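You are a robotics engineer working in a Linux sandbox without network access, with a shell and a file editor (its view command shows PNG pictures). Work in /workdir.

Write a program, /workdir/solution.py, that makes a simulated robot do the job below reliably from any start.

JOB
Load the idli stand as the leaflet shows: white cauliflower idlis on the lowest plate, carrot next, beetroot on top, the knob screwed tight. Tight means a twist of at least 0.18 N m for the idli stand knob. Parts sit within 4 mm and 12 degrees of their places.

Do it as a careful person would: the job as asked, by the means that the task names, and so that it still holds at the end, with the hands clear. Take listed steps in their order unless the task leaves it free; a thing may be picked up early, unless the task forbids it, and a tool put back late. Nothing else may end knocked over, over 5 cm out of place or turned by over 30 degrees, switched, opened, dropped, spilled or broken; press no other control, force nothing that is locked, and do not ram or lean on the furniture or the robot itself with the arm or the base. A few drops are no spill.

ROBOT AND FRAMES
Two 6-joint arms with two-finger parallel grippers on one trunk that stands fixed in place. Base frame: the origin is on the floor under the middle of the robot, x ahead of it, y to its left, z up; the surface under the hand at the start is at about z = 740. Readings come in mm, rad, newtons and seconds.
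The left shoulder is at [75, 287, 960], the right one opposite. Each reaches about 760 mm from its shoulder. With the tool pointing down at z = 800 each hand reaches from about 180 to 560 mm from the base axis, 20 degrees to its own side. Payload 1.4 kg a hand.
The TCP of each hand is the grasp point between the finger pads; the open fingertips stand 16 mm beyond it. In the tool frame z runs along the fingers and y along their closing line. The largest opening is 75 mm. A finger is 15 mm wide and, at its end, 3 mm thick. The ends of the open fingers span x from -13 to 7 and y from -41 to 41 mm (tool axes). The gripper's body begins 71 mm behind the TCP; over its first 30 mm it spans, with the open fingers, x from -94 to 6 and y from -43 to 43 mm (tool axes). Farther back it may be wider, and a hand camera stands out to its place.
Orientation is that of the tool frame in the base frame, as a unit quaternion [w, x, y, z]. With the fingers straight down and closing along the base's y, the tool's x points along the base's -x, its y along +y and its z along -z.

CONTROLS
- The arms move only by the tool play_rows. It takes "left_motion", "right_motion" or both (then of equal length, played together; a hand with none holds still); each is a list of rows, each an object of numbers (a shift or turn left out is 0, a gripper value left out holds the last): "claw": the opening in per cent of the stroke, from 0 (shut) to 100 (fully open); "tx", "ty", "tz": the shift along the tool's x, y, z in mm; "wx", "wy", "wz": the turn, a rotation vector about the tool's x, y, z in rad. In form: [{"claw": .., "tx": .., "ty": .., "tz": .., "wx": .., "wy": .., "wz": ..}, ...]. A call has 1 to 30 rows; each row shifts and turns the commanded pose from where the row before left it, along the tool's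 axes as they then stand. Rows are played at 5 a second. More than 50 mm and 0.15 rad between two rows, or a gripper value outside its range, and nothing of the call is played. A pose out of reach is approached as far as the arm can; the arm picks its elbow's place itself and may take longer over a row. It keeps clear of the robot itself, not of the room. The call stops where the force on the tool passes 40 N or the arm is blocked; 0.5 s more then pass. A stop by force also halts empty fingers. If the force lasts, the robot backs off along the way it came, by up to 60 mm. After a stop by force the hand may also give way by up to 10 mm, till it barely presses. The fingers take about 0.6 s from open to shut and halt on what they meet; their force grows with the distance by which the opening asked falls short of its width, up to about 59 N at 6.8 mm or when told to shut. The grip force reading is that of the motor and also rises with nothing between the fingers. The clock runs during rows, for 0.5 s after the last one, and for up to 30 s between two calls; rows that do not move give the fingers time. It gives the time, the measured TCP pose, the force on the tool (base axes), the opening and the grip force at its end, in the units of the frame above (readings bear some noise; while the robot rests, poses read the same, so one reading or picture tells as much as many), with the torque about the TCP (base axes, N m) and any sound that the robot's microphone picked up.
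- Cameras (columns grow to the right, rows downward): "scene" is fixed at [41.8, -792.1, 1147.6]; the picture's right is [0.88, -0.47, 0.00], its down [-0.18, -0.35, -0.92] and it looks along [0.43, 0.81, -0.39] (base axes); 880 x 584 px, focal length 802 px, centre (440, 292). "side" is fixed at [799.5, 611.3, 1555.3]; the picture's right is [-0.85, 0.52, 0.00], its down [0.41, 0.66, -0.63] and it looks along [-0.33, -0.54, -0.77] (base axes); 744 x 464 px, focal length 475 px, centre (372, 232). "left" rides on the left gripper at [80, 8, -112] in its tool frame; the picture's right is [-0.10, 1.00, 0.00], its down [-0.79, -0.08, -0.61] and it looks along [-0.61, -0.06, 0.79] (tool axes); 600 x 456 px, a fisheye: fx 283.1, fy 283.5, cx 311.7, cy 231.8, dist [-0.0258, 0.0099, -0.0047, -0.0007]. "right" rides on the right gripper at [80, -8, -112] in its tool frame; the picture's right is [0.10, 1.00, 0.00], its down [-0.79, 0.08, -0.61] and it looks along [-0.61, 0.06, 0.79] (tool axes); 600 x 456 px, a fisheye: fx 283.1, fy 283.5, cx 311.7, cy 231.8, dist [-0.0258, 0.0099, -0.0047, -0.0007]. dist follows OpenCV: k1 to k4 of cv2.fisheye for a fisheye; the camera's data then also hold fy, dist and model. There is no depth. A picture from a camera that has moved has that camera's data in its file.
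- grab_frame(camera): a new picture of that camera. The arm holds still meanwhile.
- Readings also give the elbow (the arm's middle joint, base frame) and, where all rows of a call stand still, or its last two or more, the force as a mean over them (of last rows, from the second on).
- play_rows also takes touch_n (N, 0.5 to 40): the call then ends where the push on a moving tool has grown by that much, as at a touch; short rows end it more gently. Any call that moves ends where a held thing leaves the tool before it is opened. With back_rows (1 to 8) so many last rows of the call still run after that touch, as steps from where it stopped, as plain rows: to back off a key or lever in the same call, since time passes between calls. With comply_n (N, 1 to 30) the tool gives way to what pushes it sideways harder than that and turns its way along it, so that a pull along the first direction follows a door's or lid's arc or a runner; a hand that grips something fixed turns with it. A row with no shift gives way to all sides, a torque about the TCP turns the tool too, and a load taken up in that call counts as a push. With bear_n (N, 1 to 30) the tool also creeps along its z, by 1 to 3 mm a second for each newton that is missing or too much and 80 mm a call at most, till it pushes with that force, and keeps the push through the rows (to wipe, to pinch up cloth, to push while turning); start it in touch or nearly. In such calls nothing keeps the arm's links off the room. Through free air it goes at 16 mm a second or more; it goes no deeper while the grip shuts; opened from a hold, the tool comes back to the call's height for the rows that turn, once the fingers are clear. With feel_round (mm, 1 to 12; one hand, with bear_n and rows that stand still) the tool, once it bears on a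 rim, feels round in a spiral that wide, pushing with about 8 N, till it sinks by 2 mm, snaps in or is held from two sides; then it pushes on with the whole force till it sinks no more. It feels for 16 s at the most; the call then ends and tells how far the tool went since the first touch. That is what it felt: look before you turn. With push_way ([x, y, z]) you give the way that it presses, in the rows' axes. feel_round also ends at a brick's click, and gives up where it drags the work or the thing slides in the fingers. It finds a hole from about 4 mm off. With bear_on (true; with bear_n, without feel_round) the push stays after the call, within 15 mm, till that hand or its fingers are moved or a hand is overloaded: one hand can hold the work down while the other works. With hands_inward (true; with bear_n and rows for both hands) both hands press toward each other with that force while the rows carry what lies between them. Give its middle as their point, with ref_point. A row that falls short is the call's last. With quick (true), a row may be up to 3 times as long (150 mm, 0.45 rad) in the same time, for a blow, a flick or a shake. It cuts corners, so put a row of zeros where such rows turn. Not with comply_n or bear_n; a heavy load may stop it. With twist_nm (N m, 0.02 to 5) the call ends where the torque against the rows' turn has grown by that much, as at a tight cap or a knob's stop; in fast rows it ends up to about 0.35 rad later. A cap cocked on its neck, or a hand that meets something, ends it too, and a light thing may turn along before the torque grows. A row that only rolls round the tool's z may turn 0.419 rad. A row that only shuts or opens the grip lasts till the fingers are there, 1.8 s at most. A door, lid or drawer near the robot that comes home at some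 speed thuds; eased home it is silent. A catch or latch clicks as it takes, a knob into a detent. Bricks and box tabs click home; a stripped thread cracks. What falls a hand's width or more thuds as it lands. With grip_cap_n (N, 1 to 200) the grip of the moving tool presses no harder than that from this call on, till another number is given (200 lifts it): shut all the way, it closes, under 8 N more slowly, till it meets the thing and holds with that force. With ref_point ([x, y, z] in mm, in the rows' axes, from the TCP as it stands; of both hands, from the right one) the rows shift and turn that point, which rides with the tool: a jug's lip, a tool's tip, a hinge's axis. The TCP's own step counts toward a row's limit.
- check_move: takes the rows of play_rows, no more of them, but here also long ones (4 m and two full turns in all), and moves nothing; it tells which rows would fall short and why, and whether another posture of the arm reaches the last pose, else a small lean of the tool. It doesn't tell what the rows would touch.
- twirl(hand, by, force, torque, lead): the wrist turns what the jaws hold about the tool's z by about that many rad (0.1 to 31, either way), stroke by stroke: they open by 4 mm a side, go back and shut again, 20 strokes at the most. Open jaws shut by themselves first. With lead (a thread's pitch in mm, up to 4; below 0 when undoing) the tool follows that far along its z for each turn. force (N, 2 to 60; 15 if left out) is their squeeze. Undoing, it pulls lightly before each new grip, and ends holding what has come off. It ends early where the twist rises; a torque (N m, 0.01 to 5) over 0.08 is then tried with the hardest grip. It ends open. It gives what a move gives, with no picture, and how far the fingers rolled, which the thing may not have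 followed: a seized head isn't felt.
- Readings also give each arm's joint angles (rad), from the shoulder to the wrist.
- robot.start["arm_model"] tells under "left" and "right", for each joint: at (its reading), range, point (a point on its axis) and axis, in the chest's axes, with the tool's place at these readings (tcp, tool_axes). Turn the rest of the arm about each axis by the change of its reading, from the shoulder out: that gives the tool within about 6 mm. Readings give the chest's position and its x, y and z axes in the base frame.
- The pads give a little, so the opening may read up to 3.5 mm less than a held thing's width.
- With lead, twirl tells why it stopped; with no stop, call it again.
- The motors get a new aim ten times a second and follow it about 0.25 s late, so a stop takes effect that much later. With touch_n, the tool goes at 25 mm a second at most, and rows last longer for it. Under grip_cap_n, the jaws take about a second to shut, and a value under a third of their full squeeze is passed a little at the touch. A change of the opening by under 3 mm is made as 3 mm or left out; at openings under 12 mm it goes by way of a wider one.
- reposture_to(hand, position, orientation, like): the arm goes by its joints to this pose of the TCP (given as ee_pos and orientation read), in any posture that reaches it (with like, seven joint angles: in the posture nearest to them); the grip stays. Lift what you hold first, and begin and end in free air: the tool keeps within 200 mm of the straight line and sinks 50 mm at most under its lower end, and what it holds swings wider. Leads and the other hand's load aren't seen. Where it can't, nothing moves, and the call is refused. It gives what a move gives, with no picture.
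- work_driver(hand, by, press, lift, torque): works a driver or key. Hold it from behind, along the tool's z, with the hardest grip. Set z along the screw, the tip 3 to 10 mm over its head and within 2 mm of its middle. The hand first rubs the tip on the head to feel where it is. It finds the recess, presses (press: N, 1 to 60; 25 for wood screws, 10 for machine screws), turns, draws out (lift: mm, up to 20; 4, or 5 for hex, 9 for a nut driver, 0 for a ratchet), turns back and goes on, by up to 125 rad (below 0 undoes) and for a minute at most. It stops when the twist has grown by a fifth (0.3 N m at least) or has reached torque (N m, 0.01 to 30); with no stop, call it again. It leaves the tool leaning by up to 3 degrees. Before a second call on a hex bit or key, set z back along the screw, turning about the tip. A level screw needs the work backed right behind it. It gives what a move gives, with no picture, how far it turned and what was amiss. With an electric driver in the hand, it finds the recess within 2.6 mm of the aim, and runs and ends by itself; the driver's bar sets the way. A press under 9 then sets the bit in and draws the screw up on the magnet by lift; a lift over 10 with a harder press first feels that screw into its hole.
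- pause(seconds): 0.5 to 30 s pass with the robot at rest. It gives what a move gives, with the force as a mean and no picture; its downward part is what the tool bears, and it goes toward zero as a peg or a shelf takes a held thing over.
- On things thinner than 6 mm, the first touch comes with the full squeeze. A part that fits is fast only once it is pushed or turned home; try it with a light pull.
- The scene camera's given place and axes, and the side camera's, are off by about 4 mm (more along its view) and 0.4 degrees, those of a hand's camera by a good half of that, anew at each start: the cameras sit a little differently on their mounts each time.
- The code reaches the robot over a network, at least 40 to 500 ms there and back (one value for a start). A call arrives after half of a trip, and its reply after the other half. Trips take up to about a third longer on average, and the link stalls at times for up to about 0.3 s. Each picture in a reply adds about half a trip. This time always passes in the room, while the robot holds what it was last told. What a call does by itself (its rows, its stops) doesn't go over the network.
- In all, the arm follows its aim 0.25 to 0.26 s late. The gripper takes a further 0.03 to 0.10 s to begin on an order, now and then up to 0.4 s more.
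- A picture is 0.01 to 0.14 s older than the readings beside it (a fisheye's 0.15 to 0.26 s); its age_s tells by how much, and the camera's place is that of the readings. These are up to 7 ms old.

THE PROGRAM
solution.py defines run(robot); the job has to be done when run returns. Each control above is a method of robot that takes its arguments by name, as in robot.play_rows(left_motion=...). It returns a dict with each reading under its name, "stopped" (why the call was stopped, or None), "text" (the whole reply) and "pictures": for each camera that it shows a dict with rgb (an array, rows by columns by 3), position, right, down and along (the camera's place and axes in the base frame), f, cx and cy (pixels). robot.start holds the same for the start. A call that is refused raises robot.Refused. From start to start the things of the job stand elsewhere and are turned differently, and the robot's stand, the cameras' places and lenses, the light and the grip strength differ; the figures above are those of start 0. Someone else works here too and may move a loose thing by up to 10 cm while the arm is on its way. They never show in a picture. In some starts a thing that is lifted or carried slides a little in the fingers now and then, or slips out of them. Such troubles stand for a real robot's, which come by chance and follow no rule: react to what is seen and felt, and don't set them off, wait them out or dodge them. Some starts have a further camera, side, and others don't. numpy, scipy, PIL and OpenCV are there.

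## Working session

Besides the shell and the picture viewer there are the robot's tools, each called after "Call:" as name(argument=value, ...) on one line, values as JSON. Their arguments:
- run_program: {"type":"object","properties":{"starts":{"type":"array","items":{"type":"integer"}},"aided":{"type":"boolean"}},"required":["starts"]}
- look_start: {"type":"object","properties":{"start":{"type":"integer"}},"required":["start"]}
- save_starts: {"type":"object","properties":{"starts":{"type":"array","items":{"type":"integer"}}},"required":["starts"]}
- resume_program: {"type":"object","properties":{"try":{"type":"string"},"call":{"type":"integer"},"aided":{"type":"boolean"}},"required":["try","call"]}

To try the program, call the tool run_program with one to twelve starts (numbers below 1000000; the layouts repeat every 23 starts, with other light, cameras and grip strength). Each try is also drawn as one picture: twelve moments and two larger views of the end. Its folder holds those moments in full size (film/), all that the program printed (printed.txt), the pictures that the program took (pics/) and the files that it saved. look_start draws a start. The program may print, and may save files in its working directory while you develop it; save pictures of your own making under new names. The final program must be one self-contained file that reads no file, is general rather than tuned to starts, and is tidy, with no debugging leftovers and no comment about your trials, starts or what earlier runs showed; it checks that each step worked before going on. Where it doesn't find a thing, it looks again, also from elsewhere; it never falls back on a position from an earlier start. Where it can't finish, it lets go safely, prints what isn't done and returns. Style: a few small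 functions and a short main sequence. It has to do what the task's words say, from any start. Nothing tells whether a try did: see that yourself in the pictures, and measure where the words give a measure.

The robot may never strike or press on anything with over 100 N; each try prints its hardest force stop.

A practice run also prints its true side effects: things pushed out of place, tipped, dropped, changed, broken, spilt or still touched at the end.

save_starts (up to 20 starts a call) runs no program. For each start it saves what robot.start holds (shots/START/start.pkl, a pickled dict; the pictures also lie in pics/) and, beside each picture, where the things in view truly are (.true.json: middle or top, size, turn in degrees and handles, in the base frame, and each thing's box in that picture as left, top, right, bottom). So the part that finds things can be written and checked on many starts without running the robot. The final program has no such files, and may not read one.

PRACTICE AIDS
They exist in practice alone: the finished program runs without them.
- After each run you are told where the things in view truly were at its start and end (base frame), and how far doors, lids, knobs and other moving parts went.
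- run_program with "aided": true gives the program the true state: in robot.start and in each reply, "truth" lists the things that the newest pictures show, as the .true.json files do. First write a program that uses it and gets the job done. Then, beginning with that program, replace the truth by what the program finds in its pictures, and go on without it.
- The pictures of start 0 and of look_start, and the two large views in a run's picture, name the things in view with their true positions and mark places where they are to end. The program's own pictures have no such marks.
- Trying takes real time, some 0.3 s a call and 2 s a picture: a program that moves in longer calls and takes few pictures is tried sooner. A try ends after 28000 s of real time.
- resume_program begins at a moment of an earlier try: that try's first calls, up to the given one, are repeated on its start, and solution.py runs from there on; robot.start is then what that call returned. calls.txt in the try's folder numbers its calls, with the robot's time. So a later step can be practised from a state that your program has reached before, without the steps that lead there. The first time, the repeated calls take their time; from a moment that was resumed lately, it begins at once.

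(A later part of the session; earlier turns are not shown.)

```bash
cd /workdir && ls && wc -l src/*.py && cat src/e_arm.py
```

```text
dev
pics
runs
shots
solution.py
src
start0
tmp
   47 src/a_head.py
  104 src/b_kin.py
  326 src/c_view.py
  263 src/d_map.py
  185 src/e_arm.py
  105 src/f_plan.py
   70 src/f_seek.py
  303 src/g_hold.py
  357 src/h_job.py
 1760 total
# ---------------------------------------------------------------- moving an arm

FRICTION = np.array([0.003, 0.012, 0.008, 0.008, 0.008, 0.0065])  # how far each joint trails its aim
PLAY = np.array([0.0027, 0, 0, 0, 0.001, 0.0012])  # of the gears that no weight holds to one side
STIFFNESS = 1000 * np.array([80, 80, 80, 10, 10, 10])  # N mm per rad
PAD = np.array([0.0, 0.0, 9.0])  # where the fingers hold things, in the tool's axes


class Arm:
    """One arm. Poses are those of its pads in the map; q is what the motors read, aim what they are told."""

    def __init__(self, robot, name, world):
        self.robot, self.name, self.world = robot, name, world
        self.side = 1 if name == 'left' else -1
        self.slot = np.arange(ERRORS) + (ERRORS if name == 'right' else 0)
        self.q = self.aim = self.q_looked = np.delete(robot.start[name + '_joint angles'], 2)
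        self.play, self.friction, self.weight, self.held = np.zeros(6), FRICTION, 0.0, None
        self.note(robot.start)
        p, R, _ = forward(self.side, self.q)
        camera = robot.start['pictures'][name]
        axes = Rotation.from_matrix(np.transpose([camera[k] for k in ('right', 'down', 'along')])).as_matrix()
        self.mount = R.T @ (camera['position'] - p) - PAD, R.T @ axes

    def pass_through(self, q):
        self.q, self.play = q, np.clip(self.play + q - self.q, -PLAY, PLAY)

    def note(self, reply):
        """Take over the readings of a reply."""
        self.pass_through(np.delete(reply[self.name + '_joint angles'], 2))
        self.gap, self.twist = reply[self.name + '_finger_gap'], reply[self.name + '_wrist_torque'][2]
        self.reply = reply  #dev

    def overreach(self, q):
        """By how much a nearly stretched arm falls short, as far as the shift of its mount points outward."""
        outward = self.world.x[self.slot[SHIFT]][:2] @ [np.cos(q[0]), -self.side * np.sin(q[0])]
        return 0.7 * max(outward - 6, 0) * min(max(1.2 - q[2], 0) / 0.25, 1)

    def pose(self, q=None, errors=None):
        """Where the pads truly are, and the tool's axes, when the motors read q."""
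        e = self.world.x[self.slot] if errors is None else errors
        q = self.q if q is None else q
        true = q + e[OFFSET] + e[LOCAL] - np.clip(self.play + q - self.q, -PLAY, PLAY)
        true[1:5] += e[BENDING] * weight_torques(self.side, q, self.weight)
        p, R, _ = forward(self.side, true)
        tilt, base = turn([*e[TILT], 0]), shoulder(self.side)
        return base + e[SHIFT] + self.overreach(q) * (e[STRAY] - AHEAD) + tilt @ (p + R @ PAD - base), tilt @ R

    def solve(self, p, R):
        """What the motors have to read for this pose."""
        e, base, overreach = self.world.x[self.slot], shoulder(self.side), 0
        tilt = turn([*e[TILT], 0])
        for _ in range(8):
            way = p - R @ PAD - base - e[SHIFT] - overreach * (e[STRAY] - AHEAD)
            q = inverse(self.side, base + way @ tilt, tilt.T @ R) - e[OFFSET] - e[LOCAL]
            q[1:5] -= e[BENDING] * weight_torques(self.side, q, self.weight)
            overreach, before = self.overreach(q), overreach
            if abs(overreach - before) < 0.1:
                break
        return q + np.clip(self.play + 5 * (q - self.q + self.play), -PLAY, PLAY)

    def reach(self, c):
        """How far from the shoulder a place lies."""
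        return apart(c, shoulder(self.side))

    def levers(self, q):
        """How the tool moves with each joint: a row a joint."""
        return np.array([forward(self.side, q + d)[0] - forward(self.side, q - d)[0] for d in np.eye(6) / 200]) * 100

    def sag(self, q):
        """How far the aim has to lead for the soft joints to bear the load."""
        return self.weight * self.levers(q)[:, 2] / STIFFNESS

    def camera_on_hand(self, e):
        return self.mount[0] + e[CAMERA_SHIFT], turn(e[CAMERA_TURN]) @ self.mount[1]

    def camera(self):
        """The camera's place and axes, and how both sway with each of the arm's errors."""
        def place(e):
            (p, R), (t, S) = self.pose(errors=e), self.camera_on_hand(e)
            return p + R @ t, R @ S
        errors = self.world.x[self.slot]
        t, R = place(errors)
        sway = [np.r_[u - t, turn_of(S @ R.T)] for u, S in map(place, errors + np.diag(ERROR_SPREAD / 100))]
        return t, R, np.array(sway).T * 100 / ERROR_SPREAD

    def look(self):
        """Take a picture and correct the map by it."""
        world, picture = self.world, self.robot.grab_frame(camera=self.name)['pictures'][self.name]
        world.fade(self.slot[PASSING], 0.9 * np.exp(-np.linalg.norm(self.q - self.q_looked)), ERROR_SPREAD[PASSING])
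        self.q_looked, world.looks = self.q, world.looks + 1
        t, R = self.camera_on_hand(world.x[self.slot])
        view = View(picture, (t + PAD, R), self.gap, self.held.hull() + PAD if self.held else None)
        doubt = np.sqrt(np.diag(world.P)[self.slot[OFFSET]]).max()
        for blur in (10, 4, 1) if doubt > 0.015 else (1,):
            world.take_in(self, view, blur)
        world.note_table(view)
        if self.held:
            self.held.measure(view, *self.pose())
        dev.looked(self, view)  #dev
        return view

    def jump(self, q):
        """Go to these readings by the joints, which also makes the aim known again."""
        p, R, _ = forward(self.side, q)
        orientation = np.roll(Rotation.from_matrix(R).as_quat(), 1).tolist()
        try:
            self.note(self.robot.reposture_to(hand=self.name, position=p.tolist(), orientation=orientation))
            self.aim = q
        except self.robot.Refused:
            self.aim = self.q

    def play_rows(self, aims, claw=None, **options):
        """Send the motors through these aims, a row for each."""
        for start in range(0, len(aims), 30):
            rows, (p, R, _) = [], forward(self.side, self.aim)
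            for aim in aims[start:start + 30]:
                next_p, next_R, _ = forward(self.side, aim)
                step = np.r_[R.T @ (next_p - p), turn_of(R.T @ next_R)]
                rows.append(dict(zip(('tx', 'ty', 'tz', 'wx', 'wy', 'wz'), step.tolist())))
                p, R = next_p, next_R
            if claw is not None:
                rows[0]['claw'] = claw
            reply = self.robot.play_rows(**{self.name + '_motion': rows}, **options)
            if len(rows) > 6 and not reply['stopped']:
                for passed in aims[start:start + len(rows) - 3]:
                    self.pass_through(passed + np.clip(self.q - passed, -FRICTION, FRICTION))
            self.aim = aim
            self.note(reply)
            self.check(reply['stopped'])

    def check(self, stopped):
        """Raise Trouble if a move was stopped or the load is gone."""
        if stopped:
            self.jump(self.q)
        if self.held and self.gap < self.held.width - 4:
            load, self.held, self.weight = self.held, None, 0.0
            raise Trouble(f'the {load.kind} slipped out of the fingers')
        if stopped:
            raise Trouble(stopped)

    def follow(self, path, step=40.0):
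        """Go through these readings in rows no longer than step, leading each joint by its friction."""
        aims, q, aim = [], self.q, self.aim
        lead = np.clip(self.aim - self.q - self.sag(self.q), -2.5 * self.friction, 2.5 * self.friction)
        for goal in path:
            way, far = np.sign(goal - q), abs(goal - q)
            needed = way * np.where(far > 0.015, self.friction, np.maximum(self.friction, way * lead))
            lead = np.where(far > 0.001, needed, np.clip(lead, -0.7 * self.friction, 0.7 * self.friction))
            change = np.clip(goal + lead + self.sag(goal), LOW, HIGH) - aim
            poses = [forward(self.side, aim + k * change) for k in np.linspace(0, 1, 5)]
            size = max(max(np.linalg.norm(b[0] - a[0]) / step, np.linalg.norm(turn_of(a[1].T @ b[1])) / 0.135)
                       for a, b in zip(poses, poses[1:]))
            aims += [aim + k * change for k in np.linspace(0, 1, int(4 * size) + 2)[1:]]
            q, aim = goal, aim + change
        self.play_rows(aims + aims[-1:])
        trailing = np.clip(way * (aim - self.q - self.sag(self.q)), 0.4 * FRICTION, 2 * FRICTION)
        self.friction = self.friction + 0.2 * (far > 0.04) * (trailing - self.friction)

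    def line(self, p, R):
        """Move straight to p, slowing down toward it."""
        way = p - self.pose()[0]
        shares = np.linspace(1, 0, 5 + int(np.linalg.norm(way) / 25))[1:]
        path = [self.solve(p - share ** 2 * way, R) for share in shares]
        if min(map(leeway, path)) < -0.02:
            raise Trouble('a pose is out of reach')
        self.follow(path, 38)

    def settle(self, p, R, within=1.2, height=1.8):
        """Nudge the tool until it is at the pose; the last bit with the wrist, which moves most finely."""
        for _ in range(6):
            at, axes = self.pose()
            dev.log('   settle', at - p, turn_of(axes @ R.T) / DEG)  #dev
            if abs(at[2] - p[2]) > height or apart(at, p) > 3 + within or np.linalg.norm(turn_of(axes.T @ R)) > 0.02:
                self.follow([self.solve(p, R)])
            elif apart(at, p) > within:
                nudge = np.linalg.solve(self.levers(self.q)[3:5, :2].T, (p - at)[:2])
                self.follow([self.q + np.r_[0, 0, 0, nudge, 0]])
            else:
                return

    def grip(self, opening, **options):
        """Open or shut the fingers to this width."""
        self.play_rows([self.aim], claw=float(np.clip(opening / 0.75, 0, 100)), **options)
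```

```bash
cd /workdir && cat src/h_job.py
```

```text
# ---------------------------------------------------------------- the steps

def place_stand(arms, name):
    """Carry the stand to where both hands reach it. Gripping its square rod tells how that is turned."""
    world = arms[0].world
    if world.site is None:
        world.site = choose_site(arms)
    dev.log('site', world.site, [(apart(world.site, shoulder(a.side)), upright_reach(a)) for a in arms])  #dev
    clear_site(arms)
    if not world.loose(name):
        raise Trouble('the stand is not to be seen')
    stand = world.loose(name)[0]
    stand.yaw = None
    c = np.r_[world.site[:2], stand.c[2]]
    grip = choose_grip(arms, stand, [[c, c + 70 * UP]], (-35, -45, -55, -25, -65), bearing(c, shoulder(-1)))
    if not grip:
        raise Trouble('the stand is out of reach')
    hover(arms, stand, grip)
    take(stand, grip)
    world.stand = set_down(grip.arm, c, grip.end)
    world.stand.yaw = grip.end


def on_rod(world, kind, z):
    """The middle of a part on the rod's line whose underside is at z."""
    return np.r_[world.stand.c[:2], z + SHAPES[kind][1] - TABLE]


def lower(arm, z, yaw, aside=0):
    """Move the load along the rod until its underside is at z; tells how far above that it stays."""
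    p, R = arm.held.pose_for(on_rod(arm.world, arm.held.kind, z) + aside, yaw)
    arm.line(p, R)
    dev.log(' lower', z, arm.pose()[0] - p, arm.gap)  #dev
    return arm.pose()[0][2] - p[2]


def approach(arm, c, yaw):
    """Carry the load to c over the stand, and see that the stand is still there."""
    stand, was = arm.world.stand, arm.world.stand.c
    if not visit(arm, arm.held.pose_for(c, yaw), stand, arm.held.kind == 'plate'):  # a plate in the hand hides it
        raise Trouble('the stand does not show where it was')
    if apart(stand.c, was) > 20:
        raise Trouble('the stand is not where it was')


def find_stud(arm, yaw, depth):
    """Set the load's hole on the stud, trying around if need be, until it goes deeper by depth than beside it."""
    world, load, rests = arm.world, arm.held, [13]
    approach(arm, on_rod(world, load.kind, ROD_TOP + 22), yaw)
    for aside in np.r_[np.zeros((2, 3)), 2.5 * ring(6), np.zeros((1, 3)), 5 * ring(8)]:
        lower(arm, ROD_TOP + 7, yaw, aside)
        arm.look()
        arm.settle(*load.pose_for(on_rod(world, load.kind, ROD_TOP + 7) + aside, yaw), 0.7, 2.5)
        rests.append(lower(arm, ROD_TOP - 13, yaw, aside))
        if rests[-1] < max(np.median(rests[:-1]), 13) - depth:
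            return
        if arm.gap < load.width - 1.5:
            raise Trouble(f'the {load.kind} has slid in the fingers')
        world.loosen(world.stand, 0.5)
    raise Trouble(f'the {load.kind} does not go onto the rod')


def slide_down(arm, z, yaw):
    """Turn the load until it passes from the stud onto the square of the rod, and lower it to z."""
    past = max(ROD_TOP - 16 - STACKED[arm.held.kind], z)
    for wiggle in np.array([0, 8, -8, 20, -20, 35, -35]) * DEG:
        if lower(arm, past, yaw + wiggle) < 6:
            return lower(arm, z, yaw + wiggle)
        lower(arm, ROD_TOP - 10, yaw + wiggle)
    raise Trouble(f'the {arm.held.kind} does not pass onto the square of the rod')


def thread_on(arms, name, yaw=None):
    """Put a spacer or a plate over the rod and lower it onto the stack; returns the arm and where it let go."""
    world = arms[0].world
    lowest = max(world.seat, 790 - (HANDLING[name].height - TABLE))  # any lower, the rod meets the hand's camera
    way = [on_rod(world, name, z) for z in (ROD_TOP + 22, lowest)]
    grip, yaw = fetch(arms, name, [way], (20, 25, 15, 5, -10, -25), yaw)
    find_stud(grip.arm, yaw, 7)
    try:
        slide_down(grip.arm, lowest, yaw)
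    except Trouble:
        if grip.arm.held:  # what slips here runs down the rod by itself
            raise
    place = grip.arm.pose()[0]
    let_go(grip.arm)
    world.loosen(world.stand, 1.5)
    return grip.arm, place


def add_spacer(arms, name):
    """Thread a spacer on, and see that the rod stands where it was let go."""
    world, (arm, place) = arms[0].world, thread_on(arms, name)
    if not shows(arm, world.stand) or apart(world.stand.c, place) > 10:
        raise Trouble('the spacer is not on the rod')
    dev.log(' spacer off', world.stand.c - place)  #dev
    world.seat += STACKED[name]


def add_plate(arms, name):
    """Thread a plate on and see that it lies on the stack; from then on it stands for the stand."""
    world = arms[0].world
    clear_site(arms)
    arm, place = thread_on(arms, name, world.stand.yaw)
    c = np.r_[place[:2], on_rod(world, name, world.seat)[2]]
    plate = world.add(name, c, (4, 4, 3))
    plate.yaw = world.stand.yaw
    if not shows(arm, plate):
        world.forget(plate)
        raise Trouble('the plate does not show on the stack')
    world.forget(world.stand)
    world.stand, world.filled, world.seat = plate, [], world.seat + STACKED[name]
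    dev.log(' plate at', plate.c, plate.yaw / DEG % 90)  #dev
    if abs(plate.c[2] - c[2]) > 6:
        raise Stuck('a plate does not lie at its height')


def way_into(world, cup):
    """The points that an idli's middle passes on its way into a cup, from the last one back."""
    c = world.cup(cup)
    return [c + 3 * UP, c + 35 * UP, np.r_[c[:2], ROD_TOP + 20]]


def put_in(arm, cup, yaw):
    """Set the idli in the hand into a cup of the top plate."""
    world = arm.world
    approach(arm, world.cup(cup) + 35 * UP, yaw)
    p, R = arm.held.pose_for(world.cup(cup), yaw)
    arm.line(p + 5 * UP, R)
    arm.settle(p + 3 * UP, R)
    world.filled.append(cup)
    let_go(arm)


def serve(arms, name):
    """Bring an idli to one of the empty cups."""
    world = arms[0].world
    empty = [cup for cup in range(4) if cup not in world.filled]
    grip, yaw = fetch(arms, name, [way_into(world, cup) for cup in empty], (0, -10, 10, -20, -30, -40))
    put_in(grip.arm, empty[grip.way], yaw)


def overlooks(arms):
    """Three easy poses (arm, place, axes), each from another side, that put a camera high over the top plate."""
    c, found, chosen = arms[0].world.stand.c, [], []
    for arm, lean in product(arms, (10, 0, 20, -10, -20)):
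        balls, cylinders = hand_balls(arm.gap), obstacles(arm)
        for R in (tool(heading, lean * DEG) for heading in HEADINGS[::2]):
            p = c - R @ [35, 0, max(115, ROD_TOP + 44 - c[2])]
            cost = awkwardness(arm, [p], R, balls, cylinders) + 0.06 * abs(lean - 10) + 0.003 * apart(arm.pose()[0], c)
            found.append((cost, arm, p, R))
    for cost, arm, p, R in sorted(found, key=lambda f: f[0]):
        if np.isfinite(cost) and all(R[:, 0] @ axes[:, 0] < 0.7 for _, _, axes in chosen):
            chosen.append((arm, p, R))
    return chosen[:3]


def look_into_cups(arms, name):
    """See which cups hold an idli, and tell for each how far that lies from the cup's middle."""
    world, offsets = arms[0].world, None
    for arm, p, R in overlooks(arms):
        park(arms, arm)
        travel(arm, p, R)
        view = arm.look()
        dev.log(' overlook', arm.name, p, np.arccos(-R[2, 2]) / DEG)  #dev
        if plate := view.level_plate(world.stand.c, 3):
            cups = [min(plate.c + CUPS @ plate.axes.T, key=partial(apart, world.cup(cup))) for cup in range(4)]
            offsets = {cup: shift for cup, c in enumerate(cups) if (shift := view.idli_in(c, name)) is not None}
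            if len(offsets) >= len(world.filled):
                break
    if offsets is None:
        raise Trouble('the top plate does not show from above')
    world.filled = list(offsets)
    return offsets


def set_right(arms, name, cup, offset):
    """Lift an idli that lies off the middle of its cup, and put it in again."""
    world = arms[0].world
    world.filled.remove(cup)
    idli = world.add(name, world.cup(cup) + offset + UP, (0.5, 0.5, 0.5))
    world.forget(idli)
    grip = choose_grip(arms, idli, [way_into(world, cup)], (0, -10, 10, -20, -30))
    if not grip:
        raise Trouble('an idli cannot be reached in its cup')
    park(arms, grip.arm)
    grip.arm.grip(HANDLING['idli'].opening)
    travel(grip.arm, grip_points(idli, idli.c)[1], tool(grip.heading, grip.lean))
    grip.arm.look()
    take(world.add(name, world.cup(cup) + offset + UP), grip)
    put_in(grip.arm, cup, grip.end)


def fill_plate(arms, name):
    """Serve idlis until a look from above shows one in the middle of each cup."""
    world = arms[0].world
    if name in world.missing():  # it may have dropped into a cup
        look_into_cups(arms, name)
    for limit in (3, 3.3, 3.6, 4, 4.5, 5):
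        while len(world.filled) < 4:
            serve(arms, name)
        offsets = look_into_cups(arms, name)
        if len(offsets) == 4:
            worst = max(offsets, key=lambda cup: np.linalg.norm(offsets[cup]))
            if np.linalg.norm(offsets[worst]) < limit:
                return
            set_right(arms, name, worst, offsets[worst])
    raise Trouble('the idlis do not sit in their cups')


def over_knob(arm):
    """Where the pads hold the knob on the stud, and the heading from which they can give it half a turn."""
    c = arm.world.stand.c
    return np.r_[c[:2], KNOB_HEIGHT], bearing(c, shoulder(arm.side)) + QUARTER


def wind(arm, start, end, press):
    """Turn the upright hand about the rod from one heading to another while it presses down (N)."""
    arm.weight, p = -press, over_knob(arm)[0]
    headings = np.linspace(start, end, int(abs(end - start) / 0.125) + 2)[1:]
    arm.follow([arm.solve(p, tool(heading)) for heading in headings], 15 if press > 5 else 40)


def grip_knob(arm, heading):
    """Open the fingers, turn the hand back from the heading and grip the knob anew."""
    how, (p, first) = HANDLING['knob'], over_knob(arm)
    wind(arm, heading, heading, 0)
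    arm.grip(how.opening)
    wind(arm, heading, first, 0)
    arm.settle(p, tool(first))
    arm.grip(0, grip_cap_n=how.squeeze)
    if not how.least <= arm.gap <= how.most:
        raise Trouble('the fingers did not close on the knob')


def start_knob(arms, name):
    """Set the knob on the stud and turn it until a light pull no longer lifts it."""
    world = arms[0].world
    arm = fetch(arms, name, [[on_rod(world, name, z) for z in (ROD_TOP + 22, world.seat)]], (0,))[0].arm
    first = over_knob(arm)[1]
    find_stud(arm, first, 4)
    for _ in range(4):
        wind(arm, first, first - np.pi, 3)
        arm.weight = 0.0
        if lower(arm, ROD_TOP + 6, first - np.pi) < -7:
            world.seat += STACKED[name]
            return let_go(arm)
        grip_knob(arm, first - np.pi)
    raise Trouble('the knob does not take on its thread')


def half_turn(arm, press, idle):
    """Give the knob half a turn, pressing harder once the stand turns along or the twist rises above the idle ones.

    Returns the press (N) to go on with, or None as soon as the knob is tight."""
    world, first = arm.world, over_knob(arm)[1]
    heading = first
    wind(arm, heading, heading, press)
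    while heading > first - np.pi + 0.01:
        step, yaw = min((45 if press < 5 else 10) * DEG, heading - first + np.pi), world.stand.yaw
        wind(arm, heading, heading - step, press)
        world.loosen(world.stand, 0.5)
        arm.look()
        heading, twist, spun = heading - step, arm.twist - np.median(idle), yaw - world.stand.yaw
        dev.log(' wind', (heading - first) / DEG, 'press', press, 'twist', arm.twist, twist, 'spun', spun / DEG, arm.gap, arm.pose()[0] - over_knob(arm)[0])  #dev
        if press > 5 and twist > (0.25 if press > 25 else 0.33):
            return None
        if abs(spun) > 4 * DEG or (press < 5 and twist > 0.2):
            press = 20 if press < 5 else 28
            wind(arm, heading, heading, press)
        elif press < 5:
            idle.append(arm.twist)
    return press


def tighten(arms, _):
    """Screw the knob down, half a turn to each grip."""
    world, arm = arms[0].world, knob_arm(arms)
    p, first = over_knob(arm)
    park(arms, arm)
    arm.grip(HANDLING['knob'].opening)
    travel(arm, p + 35 * UP, tool(first))
    arm.look()
    if not world.stand.in_view:
        raise Trouble('the stand does not show where it was')
    press, idle = 2, [0.06]
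    for turns in range(24):
        grip_knob(arm, first - np.pi if turns else first)
        if (press := half_turn(arm, press, idle)) is None:
            return let_go(arm)
    raise Trouble('the knob does not come tight')


STEPS = {'foot': place_stand, 'spacer': add_spacer, 'plate': add_plate, **dict.fromkeys(COLOURS, fill_plate),
         'knob': start_knob, 'tightening': tighten}


def free_hands(arms):
    """Put back what a hand still holds, and draw an empty hand back from its work."""
    for arm in arms:
        if arm.held:
            put_away(arm)
        elif arm.pose()[0][2] < ROD_TOP + 20:
            let_go(arm)
            arm.look()


def mind_stand(world):
    """A bare stand that has left its site has to go back there; a loaded one is used where it is."""
    if world.stand_lost:
        raise Trouble('the stand is not to be seen')
    if world.stand and world.stand.kind == 'plate':
        world.site = world.stand.c
    elif world.stand and apart(world.stand.c, world.site) > 20:
        world.stand, world.todo = None, ['foot', *world.todo]
        raise Trouble('the stand has been moved')


def work(arms):
    """Do the leaflet's steps. After trouble, put things in order, look again and begin the step anew."""
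    world, troubles, in_order = arms[0].world, Counter(), True
    while world.todo:
        step = world.todo[0]
        try:
            if not in_order:
                free_hands(arms)
                search(arms)
            mind_stand(world)
            STEPS[step](arms, step)
            world.todo, in_order = world.todo[1:], True
            dev.done(world)  #dev
        except Trouble as trouble:
            print(f'{step}: {trouble}')
            dev.log('TROUBLE', step, trouble); dev.truth()  #dev
            troubles[len(world.todo)] += 1
            if troubles[len(world.todo)] == 10:
                raise Stuck(f'the step "{step}" did not work') from trouble
            in_order = False
            if world.stand:
                world.stand.sightings = 0


def run(robot):
    robot = dev.Tape(robot)  #dev
    world = World()
    arms = [Arm(robot, name, world) for name in ('left', 'right')]
    try:
        survey(arms)
        dev.keep(arms); __import__('lay').lay(arms, globals())  #dev
        search(arms)
        work(arms)
    except (Stuck, Trouble, robot.Refused) as trouble:
        print(f'Stopped: {trouble}. Not done: {", ".join(world.todo)}')
        dev.log('GIVEN UP', trouble)  #dev
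    for tidy in (free_hands, park):
        with suppress(Trouble, robot.Refused):
            tidy(arms)
```

```bash
cd /workdir && cat src/a_head.py src/f_plan.py src/f_seek.py src/g_hold.py
```

```text
"""Load the idli stand: spacers, plates and idlis in the leaflet's order, then the knob.

Lengths are in mm and angles in rad. The motors' readings are several degrees off, so all planning
is done in a map that the hand cameras build together with an estimate of each arm's errors.
"""
from collections import Counter, namedtuple
from contextlib import suppress
from functools import partial
from itertools import product

import cv2
import numpy as np
from scipy import ndimage
from scipy.linalg import block_diag
from scipy.spatial import cKDTree
from scipy.spatial.transform import Rotation

TABLE = 740.0
AHEAD, UP = np.eye(3)[[0, 2]]
DEG = np.pi / 180
QUARTER = np.pi / 2

# The parts in the leaflet's order. The idlis, four to a plate, go by their colour.
COLOURS = ('white', 'carrot', 'beetroot')
PARTS = ['foot', *(name for colour in COLOURS for name in ('spacer', 'plate', colour)), 'spacer', 'knob']

# Outline of each kind of thing on the table: radius, height, half thickness (0 for a flat ring).
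SHAPES = {'plate': (81.2, 754.0, 0), 'foot': (61.2, 742.5, 0), 'idli': (26.4, 757.4, 13.6),
          'knob': (16.2, 765.0, 6.0), 'spacer': (11.3, 755.0, 0),
          'fallen knob': (25.0, 758.5, 0), 'fallen spacer': (13.5, 755.0, 0), 'upturned knob': (16.2, 762.0, 0)}
TOPS = {'plate': 768.0, 'foot': 752.0, 'idli': 771.0, 'knob': 772.0, 'spacer': 756.0,
        'fallen knob': 775.0, 'fallen spacer': 762.0, 'upturned knob': 774.0}
# Parts that have been dropped and do not stand upright, and what a swing of the hand makes of them.
FALLEN = {'fallen knob': 'knob', 'fallen spacer': 'spacer', 'upturned knob': 'fallen knob'}
ROD_TOP, FIRST_SEAT, KNOB_HEIGHT = 911.0, 750.0, 924.0
EAVES = 772.0  # up to this height there is room under the rim of the stand's lowest plate
STACKED = {'spacer': 16.0, 'plate': 28.0, 'knob': 38.0}  # how much higher a part makes the stack


class Trouble(Exception):
    """A step did not work, but may be tried again."""


class Stuck(Exception):
    """The job cannot be finished."""


# ---------------------------------------------------------------- keeping clear

PARKED = np.array([280, 420, 980.0])  # the left hand's place of rest
SHELF = 165.0, 900.0  # front and top of what the arms stand on


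def hand_balls(gap):
    """Balls (x, y, z, radius) that cover the hand, in the tool's axes from the pads."""
    def row(a, b, n):
        return np.linspace(a, b, n)
    finger = np.concatenate([row([7, 0, 16, 0], [7, 0, -58, 0], 12), row([7, 3, 16, 0], [7, 7, -5, 0], 3),
                             row([7, 7, -5, 0], [7, 29, -50, 0], 5), row([-5, 0, 16, 0], [-45, 0, -35, 0], 8),
                             row([-5, 3, 16, 0], [-45, 20, -35, 0], 6), row([-55, 10, -50, 9], [-85, 12, -58, 9], 4)])
    finger[:, 1] += gap / 2
    rails = [[x, y, -68, 10] for x in np.linspace(-84, -3, 8) for y in np.linspace(-33, 33, 7)]
    motor = [*row([-44, 0, -100, 31], [-44, 0, -190, 33], 6), [-82, 0, -95, 16]]
    camera = [*row([-10, 0, -122, 7], [70, 0, -122, 9], 10), [86, 0, -121, 21]]
    return np.concatenate([finger, finger * [1, -1, 1, 1], rails, motor, camera]) - [*PAD, 0]


def obstacles(arm, but=None):
    """Upright cylinders (x, y, radius, top, bottom) around the other arm and the things in the map."""
    world, other = arm.world, -arm.side
    found = [[*shoulder(other)[:2], 80, 1300, 0], [PARKED[0], PARKED[1] * other, 110, 1300, PARKED[2] - 40]]
    for t in {*world.things, world.stand} - {but, None}:
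        x, y, z = t.c
        if t.kind == 'plate':
            found += [[x, y, 81, z - 7, EAVES * (z > EAVES)], [x, y, 62, z - 7, 0], [x, y, 12, z + 14, 0]]
        else:
            found.append([x, y, SHAPES[t.kind][0], z + TOPS[t.kind] - SHAPES[t.kind][1], 0])
        if t.kind == 'foot' or t is world.stand:
            found += [[x, y, 6.5, ROD_TOP, 0], [x, y, 17 if world.seat > ROD_TOP else 12, world.seat, 0]]
    return np.array(found + [[*world.cup(i)[:2], 27, world.cup(i)[2] + 11, 0] for i in world.filled])


def clearance(arm, q, balls, cylinders):
    """How near the hand, its load and the forearm come to the table, the things and what lies beyond them."""
    p, R = arm.pose(q)
    read, _, joints = forward(arm.side, q)
    outward = rot(2, -arm.side * q[0]) @ rot(1, q[1:4].sum()) @ [-1, 0, 0]  # where the wrist's motor stands out
    links = np.r_[joints[3] + np.outer([0, 40, 72], outward), np.linspace(joints[2], joints[1], 5)] + p - R @ PAD - read
    c, radius = np.r_[p + balls[:, :3] @ R.T, links], np.r_[balls[:, 3], np.full(len(links), 44)]
    beside = np.hypot(c[:, :1] - cylinders[:, 0], c[:, 1:2] - cylinders[:, 1]) - cylinders[:, 2]
    above = np.maximum(c[:, 2:] - cylinders[:, 3], cylinders[:, 4] - c[:, 2:])
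    things = np.where((beside > 0) & (above > 0), np.hypot(beside, above), np.maximum(beside, above)).min(1)
    shelf = np.maximum(c[:, 0] - SHELF[0], c[:, 2] - SHELF[1])
    beyond = (arm.world.extent - c @ OUTWARD.T).min(1) + 0.4 * (c[:, 2] - TABLE)
    table = c[:, 2] - TABLE + 12 * (radius == 0)  # the fingers and the load may come right down to it
    return (np.min([things, shelf, beyond, table], 0) - radius).min()


def awkwardness(arm, points, R, balls, cylinders):
    """A cost of having the pads at these points: infinite where the arm cannot or would touch something."""
    qs = [arm.solve(point, R) for point in points]
    slack = min(map(leeway, qs))
    if slack < 0.06:
        return np.inf
    clear = min(clearance(arm, q, balls, cylinders) for q in qs)
    return np.inf if clear < 2 else 0.3 / min(slack, 0.4) + 20 / min(clear, 25) + 0.3 * max(map(arm.overreach, qs))


def within_reach(arm, p, R):
    """Readings for the pose, or for the nearest one toward the arm's comfortable range."""
    outward = (p - shoulder(arm.side)) * [1, 1, 0]
    outward *= 1 - 330 / np.linalg.norm(outward)
    qs = [arm.solve(p - share * outward, R) for share in np.linspace(0, 1, 11)]
    return limited(next((q for q in qs if leeway(q) > -0.15 and q[2] > LOW[2]), qs[-1]))


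def climb(arm, p, R, height, step=45.0):
    """Readings from p straight up to the height, as well as the arm can."""
    heights = np.linspace(p[2], height, int((height - p[2]) / step) + 2)[1:] if height > p[2] + 8 else []
    return [within_reach(arm, np.r_[p[:2], z], R) for z in heights]


def travel(arm, p, R):
    """Go to a pose by the lowest way that keeps clear of everything."""
    goal, cylinders, balls = arm.solve(p, R), obstacles(arm), hand_balls(arm.gap)
    if leeway(goal) < 0:
        raise Trouble('a place is out of reach')
    if arm.held:
        balls = np.r_[balls, np.pad(arm.held.hull(), ((0, 0), (0, 1)))]
    ends = [(arm.pose(q)[0], clearance(arm, q, balls, cylinders) - 3) for q in (arm.q, goal)]

    def is_clear(q, margin):
        needed = min(clear + 0.1 * np.linalg.norm(arm.pose(q)[0] - end) for end, clear in ends)
        return clearance(arm, q, balls, cylinders) > min(needed, margin)
    for margin, height in product((25, 8, 3), (0, 850, 900, 965, 1000, 1050)):
        way = [arm.q, *climb(arm, *arm.pose(), height), *climb(arm, p, R, height)[::-1], goal]
        steps = np.concatenate([np.linspace(a, b, int(abs(b - a).max() / 0.04) + 2)[1:] for a, b in zip(way, way[1:])])
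        if all(is_clear(q, margin) for q in steps):
            dev.log('  travel', arm.name, p, 'margin', margin, 'height', height, 'ends', [e[1] for e in ends])  #dev
            return arm.follow(way[1:], 35 if arm.held else 45)
    raise Trouble('there is no clear way for the hand')


def park(arms, but=None):
    """Take the arms out of the way."""
    for arm in arms:
        place = PARKED * [1, arm.side, 1]
        if arm is not but and np.linalg.norm(arm.pose()[0] - place) > 30:
            travel(arm, place, tool(np.pi, -0.15))
            arm.jump(arm.q)


# ---------------------------------------------------------------- finding the parts

# Places of the left hand from which the table is looked over: x, y, z, heading and lean in degrees.
OUTLOOKS = [(350, 40, 970, 170, -12), (350, 120, 965, -115, 12), (400, 250, 950, -100, 20), (380, 300, 970, 180, -10),
            (470, 110, 965, 165, -25), (490, 330, 930, 180, -20), (330, 340, 890, 100, 20), (300, 380, 890, -100, 20)]
FAR_OUTLOOKS = [(530, 400, 900, 180, -25), (480, 450, 900, 120, 0), (550, 250, 940, 180, -30), (520, 300, 900, -120, 0),
                (540, 100, 960, 130, -20), (400, 480, 900, 180, 0), (260, 160, 960, 100, 0)]


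def look_from(arm, outlook):
    """Take a picture from one of the outlooks, mirrored for the right hand, if the hand gets there."""
    x, y, z, heading, lean = outlook
    q = within_reach(arm, np.array([x, y * arm.side, z], float), tool(heading * arm.side * DEG, lean * DEG))
    if clearance(arm, q, hand_balls(arm.gap), obstacles(arm)) > 15:
        with suppress(Trouble):
            travel(arm, *arm.pose(q))
        arm.look()


def nearest_outlooks(arm):
    return sorted(OUTLOOKS + FAR_OUTLOOKS, key=partial(apart, arm.pose()[0] * [1, arm.side, 1]))


def shows(arm, thing):
    """Whether a thing shows where the map has it, from here or from elsewhere."""
    arm.look()
    for outlook in nearest_outlooks(arm)[:3]:
        if not thing.in_view and thing in arm.world.things:
            look_from(arm, outlook)
    return thing.in_view


def visit(arm, pose, thing, elusive):
    """Go to a pose by a thing and tell whether that is there. If it does not show, look from elsewhere and return.

    An elusive thing, which few views show, counts as there unless the picture tells otherwise."""
    travel(arm, *pose)
    arm.look()
    if not (thing.in_view or elusive):
        if not shows(arm, thing):
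            return False
        travel(arm, *pose)
        arm.look()
    return thing in arm.world.things


def survey(arms):
    """Look the table over with both hands, which also shows the errors of their readings."""
    for arm in arms:
        arm.jump(arm.solve(PARKED * [1, arm.side, 1], tool(np.pi, -0.15)))
    for arm in arms:
        park(arms, arm)
        for outlook in OUTLOOKS:
            look_from(arm, outlook)


def search(arms):
    """Look from place after place, beginning where a hand is, until no part is missing."""
    world = arms[0].world
    for arm in sorted(arms, key=lambda a: -apart(a.pose()[0], PARKED * [1, a.side, 1])):
        for outlook in nearest_outlooks(arm):
            if not world.missing():
                return
            dev.log(' missing', dict(world.missing()))  #dev
            park(arms, arm)
            look_from(arm, outlook)
            if any(t.sightings == 1 and t.in_view and t.part in world.missing() for t in world.things):
                look_from(arm, np.add(outlook, (-15, 15, 10, 0, 0)))


# ---------------------------------------------------------------- taking and setting down

# How each kind is handled: height of the pads, height of the approach above that, opening to come with,
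# least and greatest width when held, squeeze (N), weight (N).
Handling = namedtuple('Handling', 'height hover opening least most squeeze weight')
HANDLING = {'spacer': Handling(751.5, 55, 40, 19, 23.5, 200, 0.3), 'plate': Handling(764.5, 55, 42, 19, 23.5, 200, 1.5),
            'idli': Handling(759.5, 55, 64, 45, 55, 4, 0.3), 'knob': Handling(764, 55, 50, 29, 36, 200, 0.3),
            'foot': Handling(865, 70, 40, 6, 8.6, 200, 4.4)}
HANDLING.update({'fallen spacer': HANDLING['spacer'], 'fallen knob': HANDLING['knob']._replace(height=757.5),
                 'upturned knob': HANDLING['spacer']._replace(height=769, least=16)})
HEADINGS = np.arange(36) * 10 * DEG
RIGHTING = 69 * DEG  # the swing of the hand that stands a fallen part up
# end: the heading at the goal; swing: how the lean changes on the way there; way: which goal
Grip = namedtuple('Grip', 'arm heading lean end swing way cost')


class Load:
    """What a hand holds: its middle c, from the pads, and its axes, both in the tool's axes."""

    def __init__(self, grip, thing):
        p, R = grip.arm.pose()
        R, yaw = R @ rot(1, grip.swing), thing.yaw_after(grip.heading, grip.heading)
        self.name, self.kind = (FALLEN[thing.kind],) * 2 if grip.swing else (thing.name, thing.kind)
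        self.width, self.origin = grip.arm.gap, thing.c
        self.c, self.axes = (thing.c - p) @ R * [1, 0, 1], R.T @ rot(2, yaw)

    def hull(self):
        """Points around the load."""
        radius, height, _ = SHAPES[self.kind]
        rims = [(radius + 3) * ring(16) + UP * (z - height) for z in (TABLE, min(TOPS[self.kind], height + 14))]
        return self.c + np.concatenate(rims) @ self.axes.T

    def pose_for(self, c, yaw):
        """The hand's pose that has the load level at c."""
        R = rot(2, yaw) @ self.axes.T
        return c - R @ self.c, R

    def measure(self, view, p, R):
        """See how a spacer or a plate now sits in the fingers of a hand at this pose."""
        c, axes = p + R @ self.c, R @ self.axes
        if self.kind == 'spacer':
            shift, score = view.locate([c + radius * ring(40) @ axes.T for radius in (11.1, 6.9)], 6)
            dev.log('   held', shift @ R, score)  #dev
            self.c = self.c + (score > 0.55) * shift @ R * [1, 0, 1]
        elif self.kind == 'plate':
            ahead, across = np.cross(R[:, 1], UP), R[:, 1]
            guesses = grid([8, 10, 0.3, 0.3], (9, 7, 13, 15)) @ block_diag([ahead, UP], [across, UP])
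            if plate := view.plate(c, axes, guesses, np.array([3, 3, 3, 0.05, 0.05, 0.05])):
                dev.log('   held', (plate.c - c) @ R, turn_of(plate.axes @ axes.T) @ R / DEG)  #dev
                self.c, self.axes = (plate.c - p) @ R, R.T @ plate.axes


def grip_points(thing, c):
    """Where the pads hold the thing when its middle is at c, and where they hover above that."""
    how, (radius, height, _) = HANDLING[thing.kind], SHAPES[thing.kind]
    p = c + UP * (how.height - height)
    return p, p + how.hover * thing.world.way_out(c, radius)


def costs(arm, thing, points, lean, headings=HEADINGS):
    """The awkwardness of having the pads at these points with the thing, for each heading."""
    balls, cylinders = hand_balls(HANDLING[thing.kind].opening), obstacles(arm, thing)
    return np.array([awkwardness(arm, points, tool(heading, lean), balls, cylinders) for heading in headings])


def heading_costs(thing, start, end, yaw, swing):
    """A cost of taking a thing at one heading and bringing it to another, where it is to have the yaw, if given."""
    cost = 0.1 * abs(wrap(start - end))
    cost += sum(10 * (QUARTER / 2 - abs(wrap(start - failed, QUARTER))) for failed in thing.failed_headings)
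    if yaw is not None:
        period = np.pi if thing.kind in FALLEN else QUARTER
        cost[abs(wrap(thing.yaw_after(start, end) - yaw, period)) > 5.01 * DEG] = np.inf
    if thing.kind in FALLEN and thing.yaw is not None:  # take it across its axis; a knob has to swing head up
        period = 2 * np.pi if swing and thing.kind == 'fallen knob' else np.pi
        cost[abs(wrap(start - thing.yaw - np.pi * (swing < 0), period)) > 5.01 * DEG] = np.inf
    return cost


def choose_grip(arms, thing, ways, leans, yaw=None, swing=0):
    """The easiest grip to bring a thing's middle through the points of one of the ways, or None."""
    start, end = np.meshgrid(HEADINGS, HEADINGS, indexing='ij')
    penalty = heading_costs(thing, start, end, yaw, swing)
    best, least = None, np.inf
    for (rank, lean), arm in product(enumerate(np.array(leans) * DEG), arms):
        taking = penalty + 0.3 * rank + costs(arm, thing, grip_points(thing, thing.c), lean)[:, None]
        for way, goals in enumerate(ways):
            if taking.min() + 1.5 < least:
                total = taking + costs(arm, thing, [grip_points(thing, c)[0] for c in goals], lean + swing)
                if total.min() < least:
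                    least = total.min()
                    best = Grip(arm, start.flat[total.argmin()], lean, end.flat[total.argmin()], swing, way, least)
    dev.log(' grip', thing.name, thing.c, best and (best.arm.name, np.array(best[1:5]) / DEG, best.way), least)  #dev
    return best


def hover(arms, thing, grip):
    """Look at a thing from just above where it is to be taken, and follow it if it lies a little elsewhere."""
    arm, R = grip.arm, tool(grip.heading, grip.lean)
    elusive = thing.kind in FALLEN or thing.world.overhangs(thing.c, SHAPES[thing.kind][0])
    park(arms, arm)
    arm.grip(HANDLING[thing.kind].opening)
    for _ in range(3):
        was = thing.c
        there = visit(arm, (grip_points(thing, was)[1], R), thing, elusive)
        if not there or (thing.kind == 'plate' and thing.yaw is None):
            thing.doubt(grip.heading)
            raise Trouble(f'the {thing.kind} does not show where it was')
        if apart(thing.c, was) < 8:
            return
        if np.isinf(costs(arm, thing, grip_points(thing, thing.c), grip.lean, [grip.heading])[0]):
            break
    raise Trouble(f'the {thing.kind} is not where it was')


def take(thing, grip):
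    """Go down on a thing, grip it and lift it."""
    arm, how, R = grip.arm, HANDLING[thing.kind], tool(grip.heading, grip.lean)
    p, above = grip_points(thing, thing.c)
    arm.line(p, R)
    if arm.pose()[0][2] > p[2] + 9:
        thing.doubt(grip.heading)
        raise Trouble(f'something keeps the hand from the {thing.kind}')
    arm.settle(p, R, 1.5)
    arm.grip(0, grip_cap_n=how.squeeze)
    dev.log(' gripped', thing.name, arm.gap, arm.pose()[0] - p)  #dev
    if not how.least <= arm.gap <= how.most:
        thing.doubt(grip.heading)
        arm.world.loosen(thing, 3)
        raise Trouble(f'the fingers did not close squarely on the {thing.kind}')
    arm.held, arm.weight = Load(grip, thing), how.weight
    arm.world.forget(thing)
    arm.line(above, R)
    arm.look()


def let_go(arm):
    """Take the strain off the arm, open the fingers and draw back."""
    arm.held, arm.weight = None, 0.0
    arm.follow([arm.q])
    arm.grip(max(arm.gap + 11, 40))
    with suppress(Trouble):
        rise(arm)


def rise(arm):
    """Go straight up from the table or the stand: out from under its plates, or off its rod, if the hand is there."""
    world, (p, R) = arm.world, arm.pose()
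    if world.overhangs(p, 12):
        return arm.line(p + 55 * world.way_out(p, 12), R)
    top = min(p[2] + 50, ROD_TOP + 25)
    if any(apart(t.c, p) < 25 for t in [world.stand, *world.loose('foot')] if t):
        top = max(ROD_TOP, world.seat) + (45 if arm.held else 25)
    arm.follow([arm.q, *climb(arm, p, R, top, 25)], 38)


def set_down(arm, place, yaw):
    """Put the load on the table; returns it as a thing in the map."""
    load, world = arm.held, arm.world
    c = np.r_[place[:2], SHAPES[load.kind][1]]
    travel(arm, *load.pose_for(c + 55 * UP, yaw))
    arm.look()
    if any(apart(t.c, c) < SHAPES[t.kind][0] + SHAPES[load.kind][0] for t in world.loose(*PARTS)):
        raise Trouble(f'something lies where the {load.kind} was to go')
    p, R = load.pose_for(c, yaw)
    arm.line(p + 12 * UP, R)
    arm.line(p + UP, R)
    dev.log(' set down', load.name, arm.pose()[0] - p, turn_of(arm.pose()[1] @ R.T) / DEG)  #dev
    p, R = arm.pose()
    thing = world.add(load.name, np.r_[(p + R @ load.c)[:2], c[2]], (4, 4, 0.5))
    thing.sightings = 1
    let_go(arm)
    if not shows(arm, thing):
        raise Trouble(f'the {load.kind} is not where it was put')
    return thing


# ---------------------------------------------------------------- room on the table

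def short(value, least):
    return np.maximum(least - value, 0)


def cheapest(cost):
    return CELLS[np.unravel_index(cost.argmin(), cost.shape)]


def upright_reach(arm):
    """How far from its shoulder the arm can turn the upright hand over the rod."""
    start, way = np.r_[shoulder(arm.side)[:2], ROD_TOP + 25], np.array([0.7, -0.7 * arm.side, 0])
    R = tool(np.pi - arm.side * np.pi / 4)
    return next((r for r in range(420, 300, -5) if leeway(arm.solve(start + r * way, R)) > 0.1), 300)


def knob_reach(arm):
    return sum(arm.reach(t.c) for t in arm.world.loose('knob'))


def knob_arm(arms):
    """The arm that can turn the knob on the stand; where both can, the one nearer to the knob."""
    return min(arms, key=lambda arm: (short(upright_reach(arm) + 5, arm.reach(arm.world.site)), knob_reach(arm)))


def choose_site(arms):
    """A place for the stand that both hands reach well, and the one that is to turn the knob upright."""
    world, reach = arms[0].world, [distances(shoulder(arm.side)) for arm in arms]
    cost = np.min([3 * short(upright_reach(arm), r) + 0.3 * knob_reach(arm) for arm, r in zip(arms, reach)], 0)
    cost += short(460, np.max(reach, 0)) + short(CELLS[..., 0], 310)
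    cost += np.where(world.room() < 66, np.inf, short(world.room(), 76))
    for t in world.loose('plate', *COLOURS):
        cost += 0.3 * short(distances(t.c), 185) + np.where(distances(t.c) < 71 + SHAPES[t.kind][0], np.inf, 0)
    for t in world.loose('spacer', 'knob'):
        cost += 8 * (distances(t.c) < 140)
    if not np.isfinite(cost.min()):
        raise Trouble('there is no room for the stand')
    return cheapest(cost)


def free_places(world, kind, near, users):
    """Places for a part, the best first: with room around, off the stand's site and well within a user's reach."""
    radius, height, _ = SHAPES[kind]
    reach = np.min([distances(shoulder(arm.side)) for arm in users], 0)
    others = [distances(t.c) - SHAPES[t.kind][0] for t in world.things if apart(t.c, near) > 5]
    room, away = np.min([world.room(), *others], 0) - radius, distances(world.site) - radius
    inside = (world.extent - CELLS @ OUTWARD.T).min(-1) - radius
    cost = 4 * short(room, 34) + 3 * short(away, 155) + 2 * short(440, reach) + short(reach, 250)
    cost += short(CELLS[..., 0], 280) + 3 * short(inside, 90) + 0.05 * distances(near)
    cost[(room < 12) | (away < 90) | (inside < 25)] = np.inf
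    places = []
    while len(places) < 8 and np.isfinite(cost.min()):
        places.append(np.r_[cheapest(cost)[:2], height])
        cost[distances(places[-1]) < 70] = np.inf
    return places


def takers(arms, part):
    """The arms that can bring such a part to the stand."""
    return [knob_arm(arms)] if part == 'knob' else arms


def shift(arms, thing):
    """Move a part to a free place within good reach of the hand that needs it; a far one first comes nearer.

    A plate is turned on the way. A fallen part is stood up, or else laid crosswise, from where that can be done."""
    nearest, leans = min(arms, key=lambda arm: arm.reach(thing.c)), (0, -15, -30, -40, -48, -55, 30, 36)
    users = [nearest] if nearest.reach(thing.c) > 560 else takers(arms, thing.part)
    plans = [(leans, None if thing.yaw is None else thing.yaw + QUARTER / 2), (leans,)]
    if thing.kind in FALLEN:
        plans = [((25, 18, 33), None, -RIGHTING), ((-37, -45, -30), None, RIGHTING), (leans, QUARTER)]
    for limit, plan, c in product((11, np.inf), plans, free_places(thing.world, thing.kind, thing.c, users)):
        grip = choose_grip(arms, thing, [[c, c + 55 * UP]], *plan)
        if grip and grip.cost < limit:
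            hover(arms, thing, grip)
            take(thing, grip)
            return set_down(grip.arm, c, thing.yaw_after(grip.heading, grip.end))
    raise Trouble(f'the {thing.kind} cannot be moved')


def put_away(arm):
    """Put the load back where it came from, or else on a free place."""
    world, load = arm.world, arm.held
    balls, cylinders = np.r_[hand_balls(arm.gap), np.pad(load.hull(), ((0, 0), (0, 1)))], obstacles(arm)
    rise(arm)
    for c in [load.origin, *free_places(world, load.kind, load.origin, [arm])]:
        poses = [load.pose_for(np.r_[c[:2], SHAPES[load.kind][1]], yaw) for yaw in HEADINGS]
        cost = [awkwardness(arm, [p, p + 55 * UP], R, balls, cylinders) for p, R in poses]
        if np.isfinite(min(cost)):
            return set_down(arm, c, HEADINGS[np.argmin(cost)])
    raise Trouble(f'there is no place to put the {load.kind}')


def clear_site(arms):
    """Move the small parts off the stand's site."""
    world = arms[0].world
    for thing in world.loose('spacer', 'knob'):
        if thing in world.things and apart(thing.c, world.site) < 135:
            shift(arms, thing)


def fetch(arms, name, ways, leans, yaw=None):
    """Take a part so that it can go one of the ways; returns the grip and the part's yaw there.

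    Of the idlis the farthest goes first, while most cups are free. A part that lies awkwardly is moved."""
    world = arms[0].world
    for _ in range(6):
        things = sorted(world.loose(name), key=lambda t: t.kind in FALLEN)
        if not things:
            raise Trouble(f'there is no {name} to be seen')
        if name in COLOURS:
            things.sort(key=lambda t: -min(arm.reach(t.c) for arm in arms))
        for thing in (t for t in things if t.kind not in FALLEN):
            if grip := choose_grip(takers(arms, name), thing, ways, leans, None if thing.yaw is None else yaw):
                hover(arms, thing, grip)
                end = thing.yaw_after(grip.heading, grip.end)
                askew = 0 if yaw is None else wrap(yaw - end, QUARTER)
                if abs(askew) > 8 * DEG:
                    break
                take(thing, grip)
                return grip, end + askew
        else:
            shift(arms, things[0])
    raise Trouble(f'no {name} can be brought to the stand')
```

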